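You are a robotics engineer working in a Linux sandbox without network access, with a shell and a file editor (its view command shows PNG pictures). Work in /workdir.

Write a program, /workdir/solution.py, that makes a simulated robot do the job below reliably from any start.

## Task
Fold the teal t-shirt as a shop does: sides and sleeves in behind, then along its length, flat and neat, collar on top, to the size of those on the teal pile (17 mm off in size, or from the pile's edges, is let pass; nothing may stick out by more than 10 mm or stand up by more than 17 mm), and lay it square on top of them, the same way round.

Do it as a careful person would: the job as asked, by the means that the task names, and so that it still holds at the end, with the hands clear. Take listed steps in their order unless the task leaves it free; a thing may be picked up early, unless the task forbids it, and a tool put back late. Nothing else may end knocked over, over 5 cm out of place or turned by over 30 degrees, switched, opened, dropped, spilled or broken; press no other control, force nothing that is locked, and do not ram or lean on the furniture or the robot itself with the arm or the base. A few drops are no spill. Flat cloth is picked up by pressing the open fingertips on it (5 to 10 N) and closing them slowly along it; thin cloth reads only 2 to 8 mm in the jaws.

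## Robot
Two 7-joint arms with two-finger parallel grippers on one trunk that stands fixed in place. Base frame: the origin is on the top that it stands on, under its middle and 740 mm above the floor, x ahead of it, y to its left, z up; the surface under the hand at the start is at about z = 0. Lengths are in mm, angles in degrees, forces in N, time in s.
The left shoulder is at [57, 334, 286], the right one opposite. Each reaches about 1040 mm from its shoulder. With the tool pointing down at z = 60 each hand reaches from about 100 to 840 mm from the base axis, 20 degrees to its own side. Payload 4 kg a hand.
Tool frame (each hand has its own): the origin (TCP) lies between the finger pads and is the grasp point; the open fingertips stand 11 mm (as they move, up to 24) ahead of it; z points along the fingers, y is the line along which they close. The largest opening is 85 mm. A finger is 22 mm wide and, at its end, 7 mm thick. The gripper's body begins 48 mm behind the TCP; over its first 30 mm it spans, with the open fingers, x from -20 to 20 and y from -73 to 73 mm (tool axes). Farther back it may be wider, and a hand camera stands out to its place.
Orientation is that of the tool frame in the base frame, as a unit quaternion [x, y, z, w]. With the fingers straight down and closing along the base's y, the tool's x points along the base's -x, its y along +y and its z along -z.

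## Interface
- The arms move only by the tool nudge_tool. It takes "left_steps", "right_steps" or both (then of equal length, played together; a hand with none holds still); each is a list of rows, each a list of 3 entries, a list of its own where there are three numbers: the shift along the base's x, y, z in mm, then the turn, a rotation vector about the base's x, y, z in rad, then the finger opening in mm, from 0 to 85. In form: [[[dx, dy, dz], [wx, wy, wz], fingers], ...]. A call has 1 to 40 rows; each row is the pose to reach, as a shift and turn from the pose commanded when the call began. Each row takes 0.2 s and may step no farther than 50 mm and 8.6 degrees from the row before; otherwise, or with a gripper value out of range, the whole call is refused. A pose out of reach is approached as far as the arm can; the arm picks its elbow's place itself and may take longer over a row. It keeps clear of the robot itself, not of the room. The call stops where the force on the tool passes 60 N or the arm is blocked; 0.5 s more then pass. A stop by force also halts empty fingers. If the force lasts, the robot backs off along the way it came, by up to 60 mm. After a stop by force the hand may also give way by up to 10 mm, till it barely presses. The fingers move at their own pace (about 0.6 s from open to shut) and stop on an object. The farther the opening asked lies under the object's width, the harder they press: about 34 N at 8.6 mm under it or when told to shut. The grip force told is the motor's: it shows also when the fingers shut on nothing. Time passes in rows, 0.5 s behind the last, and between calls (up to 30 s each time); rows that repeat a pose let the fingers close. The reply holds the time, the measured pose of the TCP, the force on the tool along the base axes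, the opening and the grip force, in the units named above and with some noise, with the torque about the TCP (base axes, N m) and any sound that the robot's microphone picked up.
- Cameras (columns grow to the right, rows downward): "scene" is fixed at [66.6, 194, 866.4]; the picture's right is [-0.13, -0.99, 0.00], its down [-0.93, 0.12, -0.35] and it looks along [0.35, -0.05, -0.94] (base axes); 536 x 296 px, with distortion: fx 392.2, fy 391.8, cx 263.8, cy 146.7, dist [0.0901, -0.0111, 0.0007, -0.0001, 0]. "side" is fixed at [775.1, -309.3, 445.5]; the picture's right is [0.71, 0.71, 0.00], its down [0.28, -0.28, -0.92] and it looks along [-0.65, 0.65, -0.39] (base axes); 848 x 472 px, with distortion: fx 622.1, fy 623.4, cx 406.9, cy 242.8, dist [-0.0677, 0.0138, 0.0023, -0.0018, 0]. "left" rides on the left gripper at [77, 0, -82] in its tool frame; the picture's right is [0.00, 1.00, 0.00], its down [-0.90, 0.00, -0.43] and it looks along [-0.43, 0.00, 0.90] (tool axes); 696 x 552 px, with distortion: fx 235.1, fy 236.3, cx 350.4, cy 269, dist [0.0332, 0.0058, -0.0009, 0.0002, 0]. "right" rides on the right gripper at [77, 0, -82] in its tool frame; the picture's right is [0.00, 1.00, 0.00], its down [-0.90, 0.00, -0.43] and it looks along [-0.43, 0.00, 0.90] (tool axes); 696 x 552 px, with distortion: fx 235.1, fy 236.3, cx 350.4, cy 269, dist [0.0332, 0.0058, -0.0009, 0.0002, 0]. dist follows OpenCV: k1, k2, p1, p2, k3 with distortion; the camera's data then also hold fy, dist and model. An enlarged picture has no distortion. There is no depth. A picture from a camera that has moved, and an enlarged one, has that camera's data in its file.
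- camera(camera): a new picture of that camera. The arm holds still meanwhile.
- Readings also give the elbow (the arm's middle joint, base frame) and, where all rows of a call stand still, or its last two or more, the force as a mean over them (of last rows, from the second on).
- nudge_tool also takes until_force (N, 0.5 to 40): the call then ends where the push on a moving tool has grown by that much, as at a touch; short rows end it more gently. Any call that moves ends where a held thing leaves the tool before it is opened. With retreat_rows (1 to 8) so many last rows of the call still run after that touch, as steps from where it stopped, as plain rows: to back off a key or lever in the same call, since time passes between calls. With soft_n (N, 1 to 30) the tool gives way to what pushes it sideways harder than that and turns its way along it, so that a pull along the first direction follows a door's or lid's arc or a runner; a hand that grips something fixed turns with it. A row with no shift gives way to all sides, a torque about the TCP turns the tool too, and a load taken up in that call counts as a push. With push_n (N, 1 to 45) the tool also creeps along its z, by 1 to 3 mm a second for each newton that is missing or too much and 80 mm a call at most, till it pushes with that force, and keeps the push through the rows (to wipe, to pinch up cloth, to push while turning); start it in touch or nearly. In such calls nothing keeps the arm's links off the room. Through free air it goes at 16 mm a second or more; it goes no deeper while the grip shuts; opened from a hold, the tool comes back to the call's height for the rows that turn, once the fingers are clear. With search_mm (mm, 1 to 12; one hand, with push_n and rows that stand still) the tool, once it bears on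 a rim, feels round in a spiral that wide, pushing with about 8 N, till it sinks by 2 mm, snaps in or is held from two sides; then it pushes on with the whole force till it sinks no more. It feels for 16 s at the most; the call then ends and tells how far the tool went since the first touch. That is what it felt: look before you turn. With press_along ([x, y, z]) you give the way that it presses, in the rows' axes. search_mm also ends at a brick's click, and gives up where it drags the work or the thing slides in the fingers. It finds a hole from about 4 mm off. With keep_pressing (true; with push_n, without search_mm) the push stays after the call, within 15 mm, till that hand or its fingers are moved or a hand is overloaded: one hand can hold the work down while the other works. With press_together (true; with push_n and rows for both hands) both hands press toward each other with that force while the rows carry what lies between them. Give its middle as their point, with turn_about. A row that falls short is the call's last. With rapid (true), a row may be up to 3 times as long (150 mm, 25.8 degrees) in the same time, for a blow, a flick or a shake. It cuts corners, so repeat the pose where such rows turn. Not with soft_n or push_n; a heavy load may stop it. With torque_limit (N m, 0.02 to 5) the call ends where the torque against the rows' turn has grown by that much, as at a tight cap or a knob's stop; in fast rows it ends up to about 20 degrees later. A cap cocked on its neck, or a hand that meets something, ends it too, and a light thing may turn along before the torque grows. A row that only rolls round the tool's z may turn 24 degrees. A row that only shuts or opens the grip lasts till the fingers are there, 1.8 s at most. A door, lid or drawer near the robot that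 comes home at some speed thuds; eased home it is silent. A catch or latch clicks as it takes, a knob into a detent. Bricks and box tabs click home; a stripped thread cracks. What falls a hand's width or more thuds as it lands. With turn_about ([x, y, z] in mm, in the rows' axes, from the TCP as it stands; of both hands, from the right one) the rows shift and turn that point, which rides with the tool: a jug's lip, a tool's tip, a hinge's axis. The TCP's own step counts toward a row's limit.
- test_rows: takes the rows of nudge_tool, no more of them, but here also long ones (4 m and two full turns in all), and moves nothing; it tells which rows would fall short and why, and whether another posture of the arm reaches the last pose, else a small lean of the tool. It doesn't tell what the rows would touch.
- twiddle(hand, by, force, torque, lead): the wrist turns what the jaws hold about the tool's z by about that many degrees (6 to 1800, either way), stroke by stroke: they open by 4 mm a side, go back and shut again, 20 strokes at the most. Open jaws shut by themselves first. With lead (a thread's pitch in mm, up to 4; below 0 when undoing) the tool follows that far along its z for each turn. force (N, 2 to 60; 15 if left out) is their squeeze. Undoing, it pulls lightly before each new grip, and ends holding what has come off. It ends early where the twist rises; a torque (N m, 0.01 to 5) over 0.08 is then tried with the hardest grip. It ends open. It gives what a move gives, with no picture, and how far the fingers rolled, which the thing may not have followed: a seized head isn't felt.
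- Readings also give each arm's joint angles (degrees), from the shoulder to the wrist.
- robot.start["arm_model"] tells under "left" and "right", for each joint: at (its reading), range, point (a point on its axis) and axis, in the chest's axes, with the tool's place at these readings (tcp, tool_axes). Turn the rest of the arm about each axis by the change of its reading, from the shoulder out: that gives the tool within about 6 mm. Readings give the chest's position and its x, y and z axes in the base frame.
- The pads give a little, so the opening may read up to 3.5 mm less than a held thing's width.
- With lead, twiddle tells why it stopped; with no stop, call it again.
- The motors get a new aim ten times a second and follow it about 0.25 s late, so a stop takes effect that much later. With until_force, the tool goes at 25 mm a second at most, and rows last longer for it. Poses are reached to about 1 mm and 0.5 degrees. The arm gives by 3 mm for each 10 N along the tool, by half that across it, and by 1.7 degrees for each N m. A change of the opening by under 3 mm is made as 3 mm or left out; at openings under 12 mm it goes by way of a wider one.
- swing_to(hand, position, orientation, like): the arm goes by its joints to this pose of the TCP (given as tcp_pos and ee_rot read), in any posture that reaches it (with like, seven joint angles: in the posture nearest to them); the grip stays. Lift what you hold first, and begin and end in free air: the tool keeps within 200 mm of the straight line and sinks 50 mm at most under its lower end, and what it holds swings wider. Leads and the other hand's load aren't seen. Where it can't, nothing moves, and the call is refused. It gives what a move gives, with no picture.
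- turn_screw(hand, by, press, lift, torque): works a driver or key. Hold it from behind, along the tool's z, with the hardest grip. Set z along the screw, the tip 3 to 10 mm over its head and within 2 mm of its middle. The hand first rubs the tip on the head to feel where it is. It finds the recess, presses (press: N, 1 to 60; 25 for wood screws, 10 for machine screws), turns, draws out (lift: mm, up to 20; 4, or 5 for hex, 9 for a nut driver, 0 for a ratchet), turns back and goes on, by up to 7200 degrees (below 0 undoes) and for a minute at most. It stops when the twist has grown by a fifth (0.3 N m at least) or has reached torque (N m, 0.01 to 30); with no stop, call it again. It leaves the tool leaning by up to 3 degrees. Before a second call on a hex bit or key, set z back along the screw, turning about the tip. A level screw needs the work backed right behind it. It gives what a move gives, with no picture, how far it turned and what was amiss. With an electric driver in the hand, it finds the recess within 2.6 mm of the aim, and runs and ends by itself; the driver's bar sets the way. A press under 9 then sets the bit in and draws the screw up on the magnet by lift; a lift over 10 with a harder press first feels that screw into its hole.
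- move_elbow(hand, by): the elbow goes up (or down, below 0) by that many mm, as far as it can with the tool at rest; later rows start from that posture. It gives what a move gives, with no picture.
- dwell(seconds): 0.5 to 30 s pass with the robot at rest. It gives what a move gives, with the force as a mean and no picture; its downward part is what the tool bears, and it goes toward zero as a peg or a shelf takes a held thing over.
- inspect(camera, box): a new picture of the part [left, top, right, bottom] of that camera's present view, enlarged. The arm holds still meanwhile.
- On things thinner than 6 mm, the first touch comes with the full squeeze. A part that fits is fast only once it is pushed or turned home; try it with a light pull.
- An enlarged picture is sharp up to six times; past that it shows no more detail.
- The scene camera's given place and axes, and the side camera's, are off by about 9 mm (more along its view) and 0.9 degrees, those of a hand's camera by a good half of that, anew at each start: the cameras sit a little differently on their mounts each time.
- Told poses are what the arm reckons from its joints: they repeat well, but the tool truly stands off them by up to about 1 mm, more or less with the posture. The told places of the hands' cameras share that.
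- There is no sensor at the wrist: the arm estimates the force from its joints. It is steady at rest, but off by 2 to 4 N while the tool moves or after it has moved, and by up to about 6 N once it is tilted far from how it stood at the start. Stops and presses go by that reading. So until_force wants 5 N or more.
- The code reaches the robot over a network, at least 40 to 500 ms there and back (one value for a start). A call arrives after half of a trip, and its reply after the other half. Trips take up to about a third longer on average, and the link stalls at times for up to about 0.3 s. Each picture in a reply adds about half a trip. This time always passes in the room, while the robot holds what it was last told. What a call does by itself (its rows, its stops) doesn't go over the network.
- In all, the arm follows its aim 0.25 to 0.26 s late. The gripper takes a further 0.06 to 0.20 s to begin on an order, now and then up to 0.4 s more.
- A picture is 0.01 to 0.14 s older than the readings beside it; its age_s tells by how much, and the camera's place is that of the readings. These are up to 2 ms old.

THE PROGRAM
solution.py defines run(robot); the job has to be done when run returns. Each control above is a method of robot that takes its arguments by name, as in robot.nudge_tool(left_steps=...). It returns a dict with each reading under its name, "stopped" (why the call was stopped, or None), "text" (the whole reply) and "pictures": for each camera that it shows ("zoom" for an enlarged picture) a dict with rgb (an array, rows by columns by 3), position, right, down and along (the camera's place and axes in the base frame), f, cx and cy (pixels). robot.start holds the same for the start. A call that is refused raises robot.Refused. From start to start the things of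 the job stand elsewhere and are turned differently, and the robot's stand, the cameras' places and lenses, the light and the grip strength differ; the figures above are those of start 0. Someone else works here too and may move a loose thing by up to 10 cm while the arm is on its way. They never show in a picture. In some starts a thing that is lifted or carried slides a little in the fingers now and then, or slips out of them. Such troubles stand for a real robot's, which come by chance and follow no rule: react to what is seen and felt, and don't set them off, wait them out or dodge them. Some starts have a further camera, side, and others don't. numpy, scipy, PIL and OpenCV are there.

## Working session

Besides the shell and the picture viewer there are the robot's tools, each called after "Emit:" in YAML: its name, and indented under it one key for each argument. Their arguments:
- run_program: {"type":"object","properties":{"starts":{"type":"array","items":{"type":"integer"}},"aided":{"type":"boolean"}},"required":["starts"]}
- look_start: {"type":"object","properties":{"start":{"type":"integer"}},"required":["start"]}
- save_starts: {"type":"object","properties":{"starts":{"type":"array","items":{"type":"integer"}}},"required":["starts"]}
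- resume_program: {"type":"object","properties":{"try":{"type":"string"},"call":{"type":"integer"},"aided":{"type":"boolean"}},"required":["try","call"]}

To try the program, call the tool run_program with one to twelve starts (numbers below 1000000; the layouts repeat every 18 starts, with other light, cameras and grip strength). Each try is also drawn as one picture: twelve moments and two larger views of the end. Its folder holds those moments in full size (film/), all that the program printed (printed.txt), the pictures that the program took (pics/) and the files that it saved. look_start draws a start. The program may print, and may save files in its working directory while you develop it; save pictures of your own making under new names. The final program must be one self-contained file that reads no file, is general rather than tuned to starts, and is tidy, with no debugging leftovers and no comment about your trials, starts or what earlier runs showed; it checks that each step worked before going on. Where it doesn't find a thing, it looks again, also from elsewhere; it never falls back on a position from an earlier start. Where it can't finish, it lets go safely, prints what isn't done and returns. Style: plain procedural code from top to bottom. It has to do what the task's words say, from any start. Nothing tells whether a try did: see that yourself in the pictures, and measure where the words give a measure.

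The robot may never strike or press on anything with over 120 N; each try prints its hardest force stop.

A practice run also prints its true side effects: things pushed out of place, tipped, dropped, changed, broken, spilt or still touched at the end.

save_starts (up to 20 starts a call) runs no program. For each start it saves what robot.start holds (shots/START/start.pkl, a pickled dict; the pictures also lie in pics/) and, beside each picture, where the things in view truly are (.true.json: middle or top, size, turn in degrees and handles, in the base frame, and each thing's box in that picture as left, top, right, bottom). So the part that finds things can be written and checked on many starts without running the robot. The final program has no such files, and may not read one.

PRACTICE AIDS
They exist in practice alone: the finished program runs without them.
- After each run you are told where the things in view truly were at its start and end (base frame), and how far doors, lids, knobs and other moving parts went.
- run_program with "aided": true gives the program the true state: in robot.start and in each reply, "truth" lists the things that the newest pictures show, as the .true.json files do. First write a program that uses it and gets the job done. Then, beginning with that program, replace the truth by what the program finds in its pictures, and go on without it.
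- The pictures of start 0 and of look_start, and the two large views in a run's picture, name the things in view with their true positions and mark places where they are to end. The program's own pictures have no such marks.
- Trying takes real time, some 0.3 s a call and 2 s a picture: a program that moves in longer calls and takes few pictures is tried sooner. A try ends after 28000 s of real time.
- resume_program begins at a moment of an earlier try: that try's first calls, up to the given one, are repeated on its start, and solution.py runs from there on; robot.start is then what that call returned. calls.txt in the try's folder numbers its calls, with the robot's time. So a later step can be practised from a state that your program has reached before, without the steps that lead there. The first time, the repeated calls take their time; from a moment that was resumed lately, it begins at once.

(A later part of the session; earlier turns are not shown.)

```bash
cd /workdir && cat dev/mkstate.py && echo ------- && cat dev/extent.py && echo ------- && cat dev/final_view.py && ls runs | tail -14 && ls runs/027_start5400 runs/027_start5400/pics
```

```text
# rebuild the camera mounts of runs of the clean program from their survey pictures
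import os,sys,glob,pickle; sys.path.insert(0,'dev')
from vis import load
from main import *
for d in sorted(glob.glob('runs/%s_start*'%sys.argv[1])):
    F=[f for f in sorted(glob.glob(d+'/pics/*.png')) if not os.path.basename(f).startswith('000') and f.endswith(('_left.png','_right.png'))][:6]
    views=[]; mid=None
    for f in F:
        p=load(f); t=teal_things(p,np.zeros(6),CLOTH_Z); s=t[0] if mid is None else nearest(t,mid,220)
        if mid is None: mid=s['middle']
        if s and len(s['edge'])>200: views.append((f.split('_')[-1][:-4],p,s))
    m,mis=calibrate(views); pickle.dump((m,None),open(d+'/state.pkl','wb')); print(d[-4:],len(views),round(mis,2),end='; ')
-------
# extents of the packet in the true pile frame, from the last right picture (visible pile: +-110.5 x +-90.5; listed box +-114.5 x +-94.5)
import os,sys,glob,json,pickle; sys.path.insert(0,'dev')
from vis import load
from main import *
for run in sys.argv[1:]:
    R=[]
    for d in sorted(glob.glob('runs/%s_start*'%run)):
        s=d.split('start')[1]
        T=[t for f in glob.glob('shots/%d/pics/*.true.json'%(int(s)%18)) for t in json.load(open(f))['things']]
        pile=max([t for t in T if t['name'].startswith('folded')],key=lambda t:t['centre'][2])
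        u=heading(pile['yaw']-90); v=np.cross(UP,u); c=np.array(pile['centre'])*[1,1,0]
        if not os.path.exists(d+'/state.pkl'): continue
        m=pickle.load(open(d+'/state.pkl','rb'))[0]['right']; p=load(sorted(glob.glob(d+'/pics/*_right.png'))[-1])
        o={z:nearest(teal_things(p,m,z),c,150)['outline']-c for z in (44,54)}
        a,b=o[54]@u,o[54]@v; a2,b2=o[44]@u,o[44]@v
        w=lambda x:np.ptp(b[abs(a-x)<4]); mid=lambda x:(b[abs(a-x)<4].max()+b[abs(a-x)<4].min())/2
        neck=a2[(abs(b2-mid(-70))<6)].min()
        r=[a.max(),a2.min(),neck,b.max(),b.min(),a.max()-a2.min(),np.ptp(b),w(85),w(10),w(-70),mid(85),mid(-70)]
        R.append(r)
        if os.environ.get('ALL',1)!='0': print('%6s'%s,*['%5.0f'%x for x in r])
    print(' '*6,*['%5s'%x for x in 'fold tips neck left right L W wF wM wS cF cS'.split()])
    print('%6s'%run,*['%5.0f'%x for x in np.mean(R,0)]); print('    sd',*['%5.1f'%x for x in np.std(R,0)])
-------
import os,sys,glob,json,pickle; sys.path.insert(0,'dev')
from vis import *
from main import camera_pose
out=sys.argv[1]; run=sys.argv[2]; ims=[]; res=.75; g=np.arange(145,-145,-res); U,V=np.meshgrid(g,g,indexing='ij')
for d in sorted(glob.glob('runs/%s_start*'%run)):
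    s=d.split('start')[1]
    if len(sys.argv)>3 and s not in sys.argv[3:]: continue
    T=[t for f in glob.glob('shots/%d/pics/*.true.json'%(int(s)%18)) for t in json.load(open(f))['things']]
    pile=max([t for t in T if t['name'].startswith('folded')],key=lambda t:t['centre'][2])
    b=np.radians(pile['yaw']-90); u=np.array([np.cos(b),np.sin(b),0]); v=np.array([-np.sin(b),np.cos(b),0]); c=np.array(pile['centre'])*[1,1,0]
    p=load(sorted(glob.glob(d+'/pics/*_right.png'))[int(os.environ.get('IDX',-1))])
    if os.path.exists(d+'/state.pkl'):
        pl,ax=camera_pose(p,pickle.load(open(d+'/state.pkl','rb'))[0]['right']); p['position']=pl; p['right'],p['down'],p['along']=ax.T
    uv=project(p,c+U[...,None]*u+V[...,None]*v+[0,0,53]).astype(np.float32); im=cv2.remap(p['rgb'],uv[...,0],uv[...,1],cv2.INTER_CUBIC)[:,:,::-1]
    im=np.clip(im*(110/np.median(im[150:230,100:140,1])),0,255).astype(np.uint8).copy()
    px=lambda a,b:(int((145-b)/res),int((145-a)/res))
    cv2.rectangle(im,px(114.5,94.5),px(-114.5,-94.5),(0,255,255),1); cv2.rectangle(im,px(131.5,111.5),px(-131.5,-111.5),(0,0,255),1)
    cv2.putText(im,s,(5,15),0,.6,(255,255,255),2); ims.append(im)
while len(ims)%4: ims.append(np.zeros_like(ims[0]))
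cv2.imwrite(out,np.vstack([np.hstack(ims[i:i+4]) for i in range(0,len(ims),4)]))
026_start3274
026_start3275
027_start5400
027_start5401
027_start5402
027_start5403
027_start5404
027_start5405
027_start5406
027_start5407
027_start5408
027_start5409
027_start5410
027_start5411
runs/027_start5400:
calls.txt
film
film.png
pics
printed.txt
solution.py

runs/027_start5400/pics:
000_left.json
000_left.png
000_right.json
000_right.png
000_scene.json
000_scene.png
000_side.json
000_side.png
006_left.json
006_left.png
008_left.json
008_left.png
010_right.json
010_right.png
012_left.json
012_left.png
013_right.json
013_right.png
016_right.json
016_right.png
019_right.json
019_right.png
021_right.json
021_right.png
023_left.json
023_left.png
026_left.json
026_left.png
027_right.json
027_right.png
039_left.json
039_left.png
049_left.json
049_left.png
052_left.json
052_left.png
053_right.json
053_right.png
065_left.json
065_left.png
094_right.json
094_right.png
097_right.json
097_right.png
099_left.json
099_left.png
102_left.json
102_left.png
103_right.json
103_right.png
110_left.json
110_left.png
135_right.json
135_right.png
```

```bash
cd /workdir && cat solution.py
```

```text
"""Fold the teal t-shirt as a shop does and lay it on the teal pile.

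The shirt lies face up, so every fold goes underneath: both hands pinch the fold line and lift it
until the part beyond hangs free, then lay the line down again so that this part trails in under
the rest. The last fold is laid down on the pile. Lengths are in mm, angles in degrees.
"""
import cv2
import numpy as np
from scipy.optimize import least_squares
from scipy.spatial import cKDTree
from scipy.spatial.transform import Rotation as Rot

HANDS = ('left', 'right')
SIGN = {'left': 1, 'right': -1}
UP = np.array([0., 0., 1.])
FINGERTIPS = 24.                 # from the TCP to the shut fingertips
AREA = (40, 700, -680, 560)      # the part of the table that is searched: x from, to, y from, to
CLOTH_Z = 3.                     # height of a flat shirt's edge
FOLD_Z = 6.                      # height of a folded edge
NEAREST_X = 145.                 # a collar nearer than this would bring the right arm close to the trunk

TOLERANCE = 17.                  # in size, and from the pile's edges
SIDE_OPENING = 44.               # wide enough to catch the shirt's front and back
LENGTH_OPENING = 62.             # wide enough to catch the folded sides too
SIDE_SPREADING = 16.             # the strip grows this much wider as it is patted and laid down
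LENGTH_SPREADING = 4.            # and its top half this much longer
TAPER = 4.                       # a side is folded this much farther in at the hem, so that the hem stays hidden
PINCH_INSET = 30.                # of the pinches for the last fold, from the strip's edges
PINCH_LEAN = {'left': 30., 'right': 14.}
TUCK = 16.                       # extra outward lean that keeps the hanging sides folded in


# ---------------------------------------------------------------- seeing

def heading(angle):
    return np.array([np.cos(np.radians(angle)), np.sin(np.radians(angle)), 0.])


def bearing(direction):
    return np.degrees(np.arctan2(direction[1], direction[0]))


def disc(radius):
    return cv2.getStructuringElement(cv2.MORPH_ELLIPSE, (2 * radius + 1, 2 * radius + 1))


def camera_pose(picture, mount):
    """Place and axes of a picture's camera, corrected by its mount's shift and turn."""
    axes = np.column_stack([picture['right'], picture['down'], picture['along']])
    turn = Rot.from_rotvec(np.radians(mount[3:])).as_matrix()
    return np.array(picture['position']) + axes @ mount[:3], axes @ turn


def top_view(picture, mount, z):
    """The picture as a map of the plane at height z, a pixel a millimetre, with x along its rows."""
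    place, axes = camera_pose(picture, mount)
    xs, ys = np.meshgrid(np.arange(*AREA[:2]), np.arange(*AREA[2:]), indexing='ij')
    rays = ((np.dstack([xs, ys, np.full(xs.shape, z)]) - place) @ axes).astype(np.float32)
    x, y = (rays[..., i] / np.maximum(rays[..., 2], 1) for i in (0, 1))
    k1, k2, p1, p2, k3 = picture.get('dist', [0] * 5)
    r2 = np.minimum(x * x + y * y, 5)
    radial = 1 + r2 * (k1 + r2 * (k2 + r2 * k3))
    bent_x = x * radial + 2 * p1 * x * y + p2 * (r2 + 2 * x * x)
    bent_y = y * radial + p1 * (r2 + 2 * y * y) + 2 * p2 * x * y
    columns = (picture['f'] * bent_x + picture['cx']).astype(np.float32)
    rows = (picture.get('fy', picture['f']) * bent_y + picture['cy']).astype(np.float32)
    rgb = cv2.GaussianBlur(np.asarray(picture['rgb'], np.float32), (0, 0), 0.7)
    return cv2.remap(rgb, columns, rows, cv2.INTER_LINEAR)


def teal_things(picture, mount, z):
    """The teal things in a picture, largest first, with their prints and what shows of their outlines."""
    red, green, blue = cv2.split(top_view(picture, mount, z))
    tint = ((green + blue) / 2 - red) / (red + green + blue + 30)
    teal = ((tint > 0.06) & (blue < 1.5 * green) & (green < 1.6 * blue)).astype(np.uint8)
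    cloth = cv2.dilate(cv2.morphologyEx(teal, cv2.MORPH_OPEN, disc(2)), disc(3)) & (tint > -0.035)
    cv2.drawContours(cloth, cv2.findContours(cloth, cv2.RETR_EXTERNAL, cv2.CHAIN_APPROX_NONE)[0], -1, 1, -1)
    count, cores = cv2.connectedComponents(cv2.erode(cloth, disc(22)))
    away = [cv2.distanceTransform((cores != i).astype(np.uint8), cv2.DIST_L2, 5) for i in range(1, count)]
    origin = np.array([AREA[0], AREA[2], z], float)
    things = []
    for distance in away:
        body = cloth & (distance <= np.min(away, axis=0)) & (distance < 120)
        contour = max(cv2.findContours(body, cv2.RETR_EXTERNAL, cv2.CHAIN_APPROX_NONE)[0], key=cv2.contourArea)
        if cv2.contourArea(contour) < 6000:
            continue
        edge = contour[:, 0, ::-1].astype(float)
        along = np.roll(edge, -6, 0) - np.roll(edge, 6, 0)
        normal = along[:, ::-1] * [1, -1] / (np.linalg.norm(along, axis=1, keepdims=True) + 1e-9)
        beside = np.clip(np.rint(edge + 4 * normal).astype(int), 0, np.array(tint.shape) - 1)
        on_table = (tint[beside[:, 0], beside[:, 1]] < -0.06).astype(np.uint8)
        seen = cv2.erode(on_table[:, None], np.ones((7, 1), np.uint8))[:, 0] > 0
        bright = green > 1.2 * np.median(green[body > 0])
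        white = np.argwhere(cv2.erode(body, disc(8)) & (tint < 0.03) & bright)
        things.append({
            'area': cv2.contourArea(contour),
            'seen': seen.mean(),
            'middle': origin + np.append(np.argwhere(body).mean(0), 0),
            'outline': origin + np.pad(edge + 0.5 * normal, ((0, 0), (0, 1))),
            'edge': origin + np.pad(edge + 0.5 * normal, ((0, 0), (0, 1)))[seen],
            'normal': np.pad(normal, ((0, 0), (0, 1)))[seen],
            'print': origin + np.append(white.mean(0), 0) if len(white) > 300 else None})
    return sorted(things, key=lambda thing: -thing['area'])


def nearest(things, place, within):
    """The thing whose middle is nearest to a place, or None."""
    distances = [np.linalg.norm((thing['middle'] - place)[:2]) for thing in things]
    return things[int(np.argmin(distances))] if things and min(distances) < within else None


def calibrate(views):
    """The hand cameras' mount errors that make all views agree on the flat shirt's outline.

    A view is (hand, picture, the shirt as seen without correction). Also gives the share of the
    last view's outline that still disagrees with the first."""
    rays, normals = [], []
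    for _, picture, shirt in views:
        place, axes = camera_pose(picture, np.zeros(6))
        rays.append((shirt['edge'][::4] - place) @ axes)
        normals.append(shirt['normal'][::4])

    def outlines(errors):
        found = []
        for (hand, picture, _), ray in zip(views, rays):
            place, axes = camera_pose(picture, errors[:6] if hand == 'left' else errors[6:])
            way = ray @ axes.T
            found.append(place + way * (CLOTH_Z - place[2]) / way[:, 2:])
        return found

    def misfits(errors, pairs):
        points = outlines(errors)
        gaps = [((points[i][a] - points[j][b]) * normals[j][b]).sum(1) for i, j, a, b in pairs]
        return np.concatenate(gaps + [errors / np.tile([1, 1, 1, 0.1, 0.1, 0.1], 2)])

    errors = np.zeros(12)
    for reach in (25, 15, 8, 5):
        points, pairs = outlines(errors), []
        for j in range(len(views)):
            for i in range(j):
                distance, b = cKDTree(points[j]).query(points[i])
                a = np.flatnonzero((distance < reach) & ((normals[i] * normals[j][b]).sum(1) > 0.9))
                pairs.append((i, j, a, b[a]))
        errors = least_squares(misfits, errors, args=(pairs,), loss='soft_l1', max_nfev=15).x
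    points = outlines(errors)
    misfit = np.mean(cKDTree(points[0]).query(points[-1])[0] > 6)
    return {'left': errors[:6], 'right': errors[6:]}, misfit


def line_through(x, y):
    """Slope and offset of a line through most of the points."""
    line = np.array([0., np.median(y)])
    for limit in (20, 8, 4):
        keep = np.abs(y - np.polyval(line, x)) < limit
        if keep.sum() > 10:
            line = np.polyfit(x[keep], y[keep], 1)
    return line


def measure(thing, ahead, span):
    """A garment's own frame, from its straight end and from its sides over `span` of its length.

    `ahead` points roughly from the collar to that end. The outline is given as `back` from the end
    and `across` to the left of the middle line. Gives None if too little of the edges shows."""
    if len(thing['edge']) < 200:
        return None
    square = np.degrees(np.angle(((thing['normal'] @ [1, 1j, 0]) ** 4).sum())) / 4
    angle = square + 90 * np.round((bearing(ahead) - square) / 90)
    for _ in range(4):
        ahead, side = heading(angle), heading(angle + 90)
        along, across = (thing['edge'] - thing['middle']) @ ahead, (thing['edge'] - thing['middle']) @ side
        back = along.max() - along
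        beside = (back > 15) & (back < span * back.max())
        end = (thing['normal'] @ ahead > 0.8) & (back < 45)
        flanks = [beside & (thing['normal'] @ side * sign > 0.8) for sign in (1, -1)]
        if min(part.sum() for part in flanks + [end]) < 30:
            return None
        left, right = (line_through(along[flank], across[flank]) for flank in flanks)
        slope, far = line_through(across[end], along[end])
        angle += np.degrees(0.35 * (left[0] + right[0]) - 0.3 * slope)
    middle = (np.polyval(left, far) + np.polyval(right, far)) / 2
    origin = (thing['middle'] + far * ahead + middle * side) * [1, 1, 0]
    back, across = (origin - thing['outline']) @ ahead, (thing['outline'] - origin) @ side
    return dict(thing, end=origin, ahead=ahead, side=side, back=back, across=across, length=back.max())


def edges_at(shape, start, stop):
    """Where the left and the right edge run, between two distances back from the end."""
    bands = [(shape['back'] >= back) & (shape['back'] < back + 5) for back in np.arange(start, stop, 5)]
    spans = [(shape['across'][band].max(), shape['across'][band].min()) for band in bands if band.any()]
    return np.mean(spans, axis=0) if spans else np.zeros(2)


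def ends_at(shape, across):
    """How far back the straight end and the collar end lie, at some distance from the middle line."""
    band = np.argsort(np.abs(shape['across'] - across))[:30]
    return shape['back'][band].min(), shape['back'][band].max()


def place_on(shape, back, across):
    return shape['end'] - back * shape['ahead'] + across * shape['side']


def moved_onto(shape, edges):
    """A measured thing, shifted and turned so that it fits the edges that are seen now."""
    tree, own = cKDTree(edges[:, :2]), (shape['edge'] - shape['middle'])[::12]

    def misfits(angle, shifts):
        points = Rot.from_euler('z', angle, degrees=True).apply(own) + shape['middle'] + shifts[:, None]
        return np.minimum(tree.query(points[..., :2], distance_upper_bound=10)[0], 10).mean(1)

    shifts = np.array([(x, y, 0) for x in range(-112, 113, 4) for y in range(-112, 113, 4)])
    unmoved = misfits(0, np.zeros((1, 3)))[0]
    if unmoved < 5.5:
        return shape
    fits = {angle: misfits(angle, shifts) for angle in range(-30, 31, 3)}
    angle = min(fits, key=lambda angle: fits[angle].min())
    if fits[angle].min() > min(6, unmoved - 1.5):
        return shape
    turn, middle = Rot.from_euler('z', angle, degrees=True), shape['middle'] + shifts[fits[angle].argmin()]
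    points = {key: middle + turn.apply(shape[key] - shape['middle']) for key in ('end', 'edge', 'middle')}
    return dict(shape, ahead=turn.apply(shape['ahead']), side=turn.apply(shape['side']), **points)


# ---------------------------------------------------------------- moving

def tool(yaw, lean=np.zeros(3)):
    """The tool pointing down; its wrist leans toward `lean`, by as many degrees as that is long."""
    down = Rot.from_euler('z', yaw, degrees=True) * Rot.from_quat([0, 1, 0, 0])
    return Rot.from_rotvec(np.radians(np.cross(UP, lean))) * down


def tip_pose(state, hand):
    turn = Rot.from_quat(state['reading'][hand + '_ee_rot'])
    return np.array(state['reading'][hand + '_tcp_pos']) + FINGERTIPS * turn.apply(UP), turn


def rows_through(state, poses, step):
    """Rows that pass through poses; each pose gives (fingertips, turn, opening) for some hands."""
    hands = list(poses[0])
    start = {hand: tip_pose(state, hand) for hand in hands}
    at = {hand: (np.zeros(3), start[hand][1]) for hand in hands}
    rows = {hand: [] for hand in hands}
    for pose in poses:
        goal = {}
        for hand, (tip, turn, _) in pose.items():
            goal[hand] = (tip - FINGERTIPS * turn.apply(UP) - state['reading'][hand + '_tcp_pos'], turn)
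        turns = {hand: (goal[hand][1] * at[hand][1].inv()).as_rotvec() for hand in hands}
        count = int(max(max(np.linalg.norm(goal[hand][0] - at[hand][0]) / step,
                            np.degrees(np.linalg.norm(turns[hand])) / 8) for hand in hands)) + 1
        for hand in hands:
            for part in np.arange(1, count + 1) / count:
                shift = at[hand][0] + part * (goal[hand][0] - at[hand][0])
                turn = Rot.from_rotvec(part * turns[hand]) * at[hand][1] * start[hand][1].inv()
                rows[hand].append([shift.tolist(), turn.as_rotvec().tolist(), float(pose[hand][2])])
        at = goal
    return {hand + '_steps': rows[hand] for hand in hands}


def move(robot, state, poses, step=45., **options):
    """Pass through poses; tells whether the hands arrived."""
    rows = rows_through(state, poses, step)
    if len(next(iter(rows.values()))) > 40:
        half = len(poses) // 2
        return all(move(robot, state, part, step, **options) for part in (poses[:half], poses[half:]))
    state['reading'] = robot.nudge_tool(**rows, **options)
    short = max(np.linalg.norm(tip_pose(state, hand)[0] - pose[0]) for hand, pose in poses[-1].items())
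    return not state['reading']['stopped'] and short < 15


def must_move(robot, state, poses, step=45.):
    """As move, but tries once more for the last pose, and gives up if that fails too."""
    if not move(robot, state, poses, step) and not move(robot, state, poses[-1:], step):
        raise RuntimeError('the hands could not get where they had to go')


def in_place(state, opening, rise=0.):
    """The pose that both hands stand in, with another opening and perhaps higher up."""
    return {hand: (tip_pose(state, hand)[0] + rise * UP, tip_pose(state, hand)[1], opening) for hand in HANDS}


def thinnest_grip(state):
    return min(state['reading'][hand + '_finger_gap'] for hand in HANDS)


def down_at(x, y, z, yaw=180.):
    return np.array([x, y, z], float), tool(yaw), 85.


def photograph(robot, hand):
    return robot.camera(camera=hand)['pictures'][hand]


def face_the_table(robot, state):
    """Turn both hands so that their cameras stand ahead of them, with room in the wrists both ways."""
    goals = {'right': ([400, -330, 350], [10, 15, 0, 100, 0, 70, -80]),
             'left': ([400, 100, 390], [0, 25, -10, 90, 5, 70, -20])}
    for hand, (position, posture) in goals.items():
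        try:
            state['reading'] = robot.swing_to(hand=hand, position=position,
< truncated lines 301-401 >
...ning) gives both hands' pose over the places to pinch."""
    for width in (opening, opening + 10):
        touch = 2 - 3 * (width / 52) ** 2 - 2 * (width < 50)
        move(robot, state, [grip(12, width)])
        move(robot, state, [grip(touch, width)], 7.)
        rows = [[[0, 0, 0], [0, 0, 0], gap] for gap in (width, width / 2, 0)]
        state['reading'] = robot.nudge_tool(left_steps=rows, right_steps=rows, push_n=8.5, press_along=[0, 0, -1])
        if thinnest_grip(state) >= (enough if width == opening else 2.8):
            return True
        move(robot, state, [in_place(state, width)])
        move(robot, state, [in_place(state, width, 20)])
    return False


def pat(robot, state, spots, turn, low):
    """Press the shut fingertips down to the height `low` on each hand's spots, one after the other."""
    def over(i, rise):
        return {hand: (places[i] + (low + rise) * UP, turn, 0.) for hand, places in spots.items()}

    count = len(next(iter(spots.values())))
    must_move(robot, state, [over(0, 100), over(0, 40)])
    for i in range(0, count, 3):
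        poses = [over(spot, rise) for spot in range(i, min(i + 3, count)) for rise in (40, 12, 5, 0, 0, 0, 40)]
        if not move(robot, state, poses, 49.):
            must_move(robot, state, [{hand: in_place(state, 0, 40)[hand] for hand in spots}])
    must_move(robot, state, [over(-1, 100)])


def draw_forward(robot, state, shirt):
    """Press on both corners of the hem and slide the shirt away from the trunk."""
    way = np.array([NEAREST_X + 10 - shirt['outline'][:, 0].min(), 0, 0])
    corners = dict(zip(HANDS, edges_at(shirt, 15, 60) + [-22, 22]))

    def over(z, shift):
        return {hand: (place_on(shirt, 24, corners[hand]) + shift + z * UP, tool(180), 0.) for hand in HANDS}

    must_move(robot, state, [over(190, 0 * way), over(14, 0 * way)])
    move(robot, state, [over(0, 0 * way)], 7.)
    move(robot, state, [over(0, way)], 8., push_n=7., press_along=[0, 0, -1])
    must_move(robot, state, [in_place(state, 0, 40), in_place(state, 0, 130)])
    state['shirt_place'] = state['shirt_place'] + way


def collar_middle(shirt):
    """Where the middle between the collar's two corners lies, across the shirt."""
    chest = (shirt['print'] - shirt['end']) @ shirt['side']
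    reaches = [np.where(np.abs(shirt['across'] - chest - aside) < 35, shirt['back'], 0) for aside in (50, -50)]
    return np.mean([shirt['across'][back > back.max() - 1.5].mean() for back in reaches])


def side_pinches(shirt, whole, half, sign):
    """The two places on a side's fold line that are pinched, at the hem and at the shoulder."""
    left, right = edges_at(shirt, 15, 70)
    hem = left - whole['half'] + sign * (half - TAPER)
    if sign > 0:
        hem = max(hem, right + 2 * half - 25)
    shoulder = collar_middle(shirt) + sign * (half + TAPER)
    return {'left': place_on(shirt, ends_at(shirt, hem)[0] + 20, hem),
            'right': place_on(shirt, ends_at(shirt, shoulder)[1] - 22, shoulder)}


def fold_side(robot, state, shirt, whole, half, sign):
    """Fold one side and its sleeve in behind; sign is 1 for the robot's left and -1 for its right."""
    places = side_pinches(shirt, whole, half, sign)
    ahead, out = shirt['ahead'], sign * shirt['side']
    turn = tool(180 + bearing(ahead))
    ridge = SIDE_OPENING / 2 - 3
    # Only the sleeve needs the whole swing; at the hem it would pull the first fold open.
    swing = {'left': (whole['span'] - half) * (0.9 if sign > 0 else 1), 'right': whole['span'] - half}

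    def grip(z, opening=0., outward=0., taut=0., wide=0., high=0.):
        return {hand: (places[hand] + (z + high * swing[hand]) * UP + (outward + wide * swing[hand]) * out
                       + SIGN[hand] * taut * ahead, turn, opening) for hand in HANDS}

    must_move(robot, state, [grip(190, SIDE_OPENING), grip(35, SIDE_OPENING)])
    if not still_there(robot, state, shirt) or not pinch(robot, state, grip, SIDE_OPENING, 2.8):
        must_move(robot, state, [grip(150, SIDE_OPENING)])
        return

    arc = [(-0.44, 0.74), (-1.06, 1.14), (-1.01, 0.97), (-0.79, 0.82), (-0.62, 0.53), (-0.27, 0.36)]
    # The first fold also draws the shirt to where the right hand reaches its other shoulder well.
    drag = np.clip(min(places['right'][1] + 60, places['left'][1] + 100), 25, 110) if sign < 0 else 25.
    move(robot, state, [grip(15)])
    for offset in (0, 60):
        drag = max(drag, offset + 25)
        poses = [grip(-ridge, 0, offset, 6, wide, high) for wide, high in arc]
        poses += [grip(26, 0, offset + 10 - ridge, 6), grip(18, 0, drag - 8 - ridge, 6), grip(8, 0, drag - ridge, 6)]
        if move(robot, state, poses, 36.):
            break
    else:
        raise RuntimeError('the hands could not carry the side over')
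    move(robot, state, [in_place(state, SIDE_OPENING, 2)] * 2 + [in_place(state, SIDE_OPENING, 45)], 20.)
    must_move(robot, state, [in_place(state, SIDE_OPENING, 100)])
    state['shirt_place'] = state['shirt_place'] + (drag - 30) * out


def sticks_out(shirt, half, sign):
    """Whether cloth lies well beyond a side's fold line, judged from the print in the chest's middle."""
    middle = (shirt['print'] - shirt['end']) @ shirt['side']
    return (sign * (shirt['across'] - middle)).max() > half + 32


def fold_side_until_in(robot, state, shirt, whole, half, sign):
    """Fold a side, and again if it still shows; gives the shirt as it lies then."""
    for _ in range(4):
        fold_side(robot, state, shirt, whole, half, sign)
        shirt = find_shirt(robot, state, FOLD_Z, 0.5 if sign < 0 else 0.85)
        if not sticks_out(shirt, half, sign):
            return shirt
    raise RuntimeError(f"the {'left' if sign > 0 else 'right'} side and sleeve could not be folded in")


def crease(robot, state, shirt, sign, inset, first):
    """Pat along a side's fold, `inset` from its edge and from `first` behind the hem on, so that it stays shut."""
    spots = []
    for back in np.linspace(first, shirt['length'] - 34, 18):
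        left, right = edges_at(shirt, back - 15, back + 15)
        spots.append(place_on(shirt, back, left - inset if sign > 0 else right + inset))
    pat(robot, state, {'left': spots[:9], 'right': spots[9:]}, tool(180 + bearing(shirt['ahead'])), 1.5)


def fold_sides(robot, state, pile):
    """Fold both sides in, to the pile's width, and crease them."""
    shirt = find_shirt(robot, state, CLOTH_Z, 0.5)
    for _ in range(2):
        if shirt['outline'][:, 0].min() < NEAREST_X - 15:
            draw_forward(robot, state, shirt)
            shirt = find_shirt(robot, state, CLOTH_Z, 0.5)
    whole = {'half': np.ptp(edges_at(shirt, 20, 150)) / 2, 'span': np.ptp(shirt['across']) / 2}
    half = (pile['width'] - SIDE_SPREADING) / 2
    shirt = fold_side_until_in(robot, state, shirt, whole, half, -1)
    crease(robot, state, shirt, -1, 8, 14)
    strip = fold_side_until_in(robot, state, find_shirt(robot, state, FOLD_Z, 0.5), whole, half, 1)
    for inset, first in ((13, 14), (4, 8)):
        for sign in (-1, 1):
            crease(robot, state, strip, sign, inset, first)


def hanging(middle, ahead, z, spread, opening=0., tuck=0., tilts=(0., 0.)):
    """Both hands on the fold across the shirt, wrists leaning apart and tilted toward `ahead`."""
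    side, pose = np.cross(UP, ahead), {}
    for hand, tilt in zip(HANDS, tilts):
        lean = PINCH_LEAN[hand] + tuck
        turn = Rot.from_rotvec(np.radians(tilt) * side) * tool(bearing(side), SIGN[hand] * lean * side)
        tip = middle + SIGN[hand] * (spread - 0.28 * tuck) * side + (z + 11 * np.sin(np.radians(lean))) * UP
        pose[hand] = (tip, turn, opening)
    return pose


def way_to_pile(robot, state, start, pile, drop, spread):
    """Poses that carry the hanging shirt to the pile, and those that lay it down, within reach."""
    ridge = LENGTH_OPENING / 2 - 4
    ways = []
    for back, low, tilts in ((20, -18, (25, 35)), (8, -10, (25, 40)), (8, -10, (15, 35)), (8, -10, (35, 45)),
                             (-5, 5, (25, 40)), (-5, 5, (10, 30)), (-15, 15, (30, 45))):
        tilts, top = np.array(tilts), pile['top'] + 5

        def over(back, z, share, tuck=TUCK):
            return hanging(place_on(pile, back + 2, -1), pile['ahead'], top + z, spread, 0, tuck,
                           share * tilts + (1 - share) * np.array([0, 20]))

        carry = [over(pile['length'] + back, drop + 45, 1), over(pile['length'] + back, drop + low - 15, 1)]
        lay = [over(0.77 * pile['length'], 0.76 * drop, 0.8), over(0.4 * pile['length'], 0.43 * drop, 0.4),
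               over(ridge, 18, 0, 0)]
        text = robot.test_rows(**rows_through_few(state, [start] + carry + lay))['text']
        if 'fall short' not in text:
            return carry, lay
        ways.append((carry, lay))
    return ways[-1]


def rows_through_few(state, poses):
    """One long row for each pose, for a test of reach."""
    rows = {hand + '_steps': [] for hand in HANDS}
    for pose in poses:
        for hand, (tip, turn, opening) in pose.items():
            shift = tip - FINGERTIPS * turn.apply(UP) - state['reading'][hand + '_tcp_pos']
            twist = (turn * tip_pose(state, hand)[1].inv()).as_rotvec()
            rows[hand + '_steps'].append([shift.tolist(), twist.tolist(), float(opening)])
    return rows


def fold_onto_pile(robot, state, strip, pile):
    """Fold the strip along its length and lay it on the pile; tells whether it was picked up."""
    line = strip['length'] - pile['length'] + LENGTH_SPREADING
    left, right = edges_at(strip, line - 40, line + 40)
    middle, ahead = place_on(strip, line, (left + right) / 2), strip['ahead']
    spread = (left - right) / 2 - PINCH_INSET
    drop = strip['length'] - line - (LENGTH_OPENING / 2 - 4)

    def grip(z, opening):
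        return hanging(middle, ahead, z, spread, opening)

    must_move(robot, state, [hanging(middle, ahead, 220, 130, LENGTH_OPENING), grip(60, LENGTH_OPENING)])
    lifted = hanging(middle, ahead, pile['top'] + drop + 30, spread + 2, 0, TUCK)
    carry, lay = way_to_pile(robot, state, lifted, pile, drop, spread + 2)
    if not still_there(robot, state, strip) or not pinch(robot, state, grip, LENGTH_OPENING, 5.5):
        must_move(robot, state, [hanging(middle, ahead, 220, 130, LENGTH_OPENING)])
        return False

    move(robot, state, [grip(20, 0), hanging(middle, ahead, 130, spread + 2, 0, TUCK), lifted], 36.)
    if thinnest_grip(state) < 1:
        raise RuntimeError('the shirt slipped from the fingers as it was lifted')
    move(robot, state, carry[:1], 40.)
    things = teal_things(photograph(robot, 'left'), state['mounts']['left'], pile['top'] - 8)
    now = moved_onto(pile, np.vstack([thing['edge'] for thing in things])) if things else pile
    if now is not pile:
        pile.update(now)
        carry, lay = way_to_pile(robot, state, carry[0], pile, drop, spread + 2)
        move(robot, state, carry[:1], 40.)
    move(robot, state, carry[1:], 40.)
    if thinnest_grip(state) < 1:
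        raise RuntimeError('the shirt slipped from the fingers on the way to the pile')
    must_move(robot, state, lay, 36.)
    loose = in_place(state, 44, 4)
    clear = {hand: (tip + 36 * UP + 10 * pile['ahead'], turn, 44) for hand, (tip, turn, _) in loose.items()}
    move(robot, state, [loose, loose, clear], 20.)
    must_move(robot, state, [hanging(place_on(pile, 40, 0), pile['ahead'], pile['top'] + 165, 110, 44)])
    return True


def over_pile(pile):
    """The right hand's pose for a look at the pile from above."""
    x, y, _ = place_on(pile, pile['length'] / 2 - 5, 0)
    return {'right': down_at(x, y, pile['top'] + 230, 180 + bearing(pile['ahead']))}


def flatten(robot, state, pile):
    """Pat the folded shirt flat; each pat draws it a little, so they go to its two sides by turns."""
    move(robot, state, [dict(over_pile(pile), left=down_at(430, 100, 300, 90))])
    edge, backs = pile['width'] / 2 - 18, np.linspace(16, pile['length'] - 40, 7)
    spots = [(back, (-1) ** i * across) for i, back in enumerate(backs[::-1]) for across in (edge, -edge)]
    spots += [(16, share * edge) for share in (-0.6, -0.2, 0.2, 0.6)]
    spots += [(back, (-1) ** i * across) for i, back in enumerate(backs[2:6]) for across in (28, -28)]
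    spots += [(back, 0) for back in backs[1:]]
    turn = tool(180 + bearing(pile['ahead']), 12 * heading(0))
    pat(robot, state, {'right': [place_on(pile, *spot) for spot in spots]}, turn, pile['top'] + 18)


def check_result(robot, state, pile):
    """Look at the folded shirt from above; gives what is amiss with it."""
    must_move(robot, state, [over_pile(pile)])
    things = teal_things(photograph(robot, 'right'), state['mounts']['right'], pile['top'] + 18)
    packet = nearest(things, pile['middle'], 120)
    if not packet or packet['print'] is None:
        return ['the shirt does not show face up on the pile']
    back, across = (pile['end'] - packet['outline']) @ pile['ahead'], (packet['outline'] - pile['end']) @ pile['side']
    off = {'folded edge': -back.min(), 'collar edge': back.max() - pile['length'],
           'left edge': across.max() - pile['width'] / 2, 'right edge': -across.min() - pile['width'] / 2,
           'length': np.ptp(back) - pile['length'], 'width': np.ptp(across) - pile['width']}
    return [f"its {name} is {value:+.0f} mm off the pile's" for name, value in off.items() if abs(value) > TOLERANCE]


def let_go(robot, state):
    """Set down whatever the hands hold and take them clear of it."""
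    try:
        if min(tip_pose(state, hand)[0][2] for hand in HANDS) > 80 and thinnest_grip(state) < 15:
            move(robot, state, [in_place(state, 0, 80 - min(tip_pose(state, hand)[0][2] for hand in HANDS))], 30.)
        move(robot, state, [in_place(state, 60)] * 2)
        move(robot, state, [in_place(state, 60, max(0, 200 - min(tip_pose(state, hand)[0][2] for hand in HANDS)))])
    except robot.Refused as refusal:
        print('The hands could not be taken clear:', refusal)


def run(robot):
    state = {'reading': robot.start}
    try:
        face_the_table(robot, state)
        survey(robot, state)
        fold_sides(robot, state, find_pile(robot, state))
        for _ in range(3):
            pile = find_pile(robot, state)
            if fold_onto_pile(robot, state, find_shirt(robot, state, FOLD_Z, 0.85), pile):
                break
        else:
            raise RuntimeError('the shirt could not be picked up for the fold along its length')
        flatten(robot, state, pile)
        faults = check_result(robot, state, pile)
    except (RuntimeError, robot.Refused) as trouble:
        print('Not done: the shirt is not folded onto the pile, because', trouble)
        let_go(robot, state)
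        return
    if faults:
        print('Not done as asked: the shirt lies on the pile, but', '; '.join(faults))
    else:
        print('The shirt is folded and lies square on the pile.')
```

```bash
cd /workdir && python3 dev/mkstate.py 027; echo; python3 dev/extent.py 027; python3 dev/final_view.py /tmp/f027.png 027
```

```text
5400 6 0.0; 5401 6 0.0; 5402 6 0.0; 5403 6 0.0; 5404 6 0.0; 5405 6 0.0; 5406 6 0.0; 5407 6 0.0; 5408 6 0.0; 5409 6 0.0; 5410 6 0.0; 5411 6 0.0; 
  5400   119  -118  -103   106   -88   237   194   176   184   193     3     9
  5401   116  -122  -108    99  -101   238   200   171   186   200     1    -1
  5402   117  -118  -103    99   -99   235   197   180   188   196    -0    -0
  5403   119  -120  -104    96  -104   239   200   176   190   200    -1    -4
  5404   116  -119  -106   101   -99   235   199   166   186   196    -0     3
  5405   115  -120  -102    95   -99   235   193   176   186   192     1    -2
  5406   117  -115  -102    98   -91   232   190   174   182   188     0     3
  5407   114  -122  -107    94  -100   236   194   175   184   194    -1    -3
  5408   118  -116  -106    96   -91   234   187   172   180   186     3     2
  5409   114  -121  -109   100   -98   234   198   175   184   197    -2     1
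  5410   118  -122  -107    89   -96   239   185   171   178   184    -2    -4
  5411   117  -124  -106   103   -94   241   197   175   187   196     3     5
        fold  tips  neck  left right     L     W    wF    wM    wS    cF    cS
   027   117  -120  -105    98   -97   236   195   174   184   194     0     1
    sd   1.6   2.5   2.1   4.2   4.4   2.6   4.8   3.4   3.2   4.8   1.7   3.7
```

```bash
cd /workdir && sed -n 296,404p solution.py
```

```text
    goals = {'right': ([400, -330, 350], [10, 15, 0, 100, 0, 70, -80]),
             'left': ([400, 100, 390], [0, 25, -10, 90, 5, 70, -20])}
    for hand, (position, posture) in goals.items():
        try:
            state['reading'] = robot.swing_to(hand=hand, position=position,
                                              orientation=tool(180).as_quat().tolist(), like=posture)
        except robot.Refused:
            must_move(robot, state, [{hand: down_at(*position, yaw=90)}, {hand: down_at(*position)}])


# ---------------------------------------------------------------- finding the shirt and the pile

def survey(robot, state):
    """Look at the open shirt from several sides with both hands and calibrate their cameras by it."""
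    for y in (100, 170, 40):
        must_move(robot, state, [{'left': down_at(380, y, 380), 'right': down_at(400, -330, 330)}])
        picture = photograph(robot, 'left')
        things = teal_things(picture, np.zeros(6), CLOTH_Z)
        if not things or things[0]['area'] < 100000 or things[0]['seen'] < 0.8:
            continue
        views, middle = [('left', picture, things[0])], things[0]['middle']
        y = float(np.clip(middle[1], 20, 160))
        stations = [({'left': down_at(370, y - 30, 370, 90), 'right': down_at(370, -380, 280, 90)}, HANDS),
                    ({'left': down_at(480, y + 110, 250, 135), 'right': down_at(450, -250, 220, 135)}, HANDS),
                    ({'left': down_at(450, 350, 300), 'right': down_at(400, y - 90, 340)}, ['right'])]
        for pose, hands in stations:
            must_move(robot, state, [pose])
            for hand in hands:
                picture = photograph(robot, hand)
                shirt = nearest(teal_things(picture, np.zeros(6), CLOTH_Z), middle, 220)
                if shirt and len(shirt['edge']) > 200:
                    views.append((hand, picture, shirt))
        if len(views) >= 5:
            state['mounts'], misfit = calibrate(views)
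            state['shirt_place'] = middle
            if misfit < 0.25:
                return
    raise RuntimeError('the open shirt was not seen clearly')


def find_pile(robot, state):
    """Measure the pile's top shirt: its frame and size, and its height from two views of its print."""
    mount, place = state['mounts']['right'], state.get('pile_place', np.array([350., -350., 0.]))
    for shift in (0, -60, 60, 0):
        sights = []
        for aside in (140, 0):
            x, y = np.clip(place[:2] + (shift - 10, aside), (220, -520), (520, -100))
            must_move(robot, state, [{'left': down_at(430, 200, 330), 'right': down_at(x, y, 290)}])
            picture = photograph(robot, 'right')
            things = [thing for thing in teal_things(picture, mount, 25.)
                      if thing['print'] is not None and 20000 < thing['area'] < 65000 and thing['seen'] > 0.7]
            thing = nearest(things, place, 250)
            if thing:
                sights.append((camera_pose(picture, mount)[0], thing['print']))
                place = thing['middle']
        if len(sights) < 2:
            continue
        (a, to_a), (b, to_b) = sights
        reach = np.linalg.lstsq(np.column_stack([to_a - a, b - to_b]), b - a, rcond=None)[0]
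        top = (a + reach[0] * (to_a - a))[2]
        if np.linalg.norm(a + reach[0] * (to_a - a) - b - reach[1] * (to_b - b)) > 5:
            continue
        thing = nearest(teal_things(picture, mount, top - 10), place, 60)
        if not thing or thing['print'] is None or not 10 < top < 120:
            continue
        pile = measure(thing, thing['print'] - thing['middle'], 0.8)
        if pile:
            state['pile_place'] = place
            return dict(pile, top=top, width=np.ptp(edges_at(pile, 0.6 * pile['length'], 0.85 * pile['length'])))
    raise RuntimeError('the teal pile was not found')


def find_shirt(robot, state, z, span):
    """Measure the shirt from above, as it lies now."""
    for shift in ((0, 0), (-30, 50), (30, -50)):
        x, y = np.clip(state['shirt_place'][:2] + shift + (15, 0), (330, -40), (430, 220))
        must_move(robot, state, [{'left': down_at(x, y, 385), 'right': down_at(340, -330, 260)}])
        things = teal_things(photograph(robot, 'left'), state['mounts']['left'], z)
        thing = nearest([thing for thing in things if thing['area'] > 55000], state['shirt_place'], 250)
        if not thing:
            continue
        state['shirt_place'] = thing['middle']
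        if thing['seen'] > 0.85 and thing['print'] is not None:
            shirt = measure(thing, thing['middle'] - thing['print'], span)
            if shirt:
                return shirt
    raise RuntimeError('the shirt was not found lying face up')


def still_there(robot, state, shirt):
    """Whether the edges that the hands see close by are where the shirt was measured."""
    gaps = []
    for hand in HANDS:
        picture = photograph(robot, hand)
        for thing in teal_things(picture, state['mounts'][hand], shirt['middle'][2]):
            close = np.linalg.norm((thing['edge'] - tip_pose(state, hand)[0])[:, :2], axis=1) < 130
            gaps.extend(cKDTree(shirt['outline']).query(thing['edge'][close])[0])
    return len(gaps) > 60 and np.mean(np.array(gaps) > 10) < 0.35


# ---------------------------------------------------------------- folding

def pinch(robot, state, grip, opening, enough):
    """Press the open fingertips on the cloth and shut them; tells whether enough plies were caught.

    grip(height, opening) gives both hands' pose over the places to pinch."""
    for width in (opening, opening + 10):
        touch = 2 - 3 * (width / 52) ** 2 - 2 * (width < 50)
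        move(robot, state, [grip(12, width)])
```

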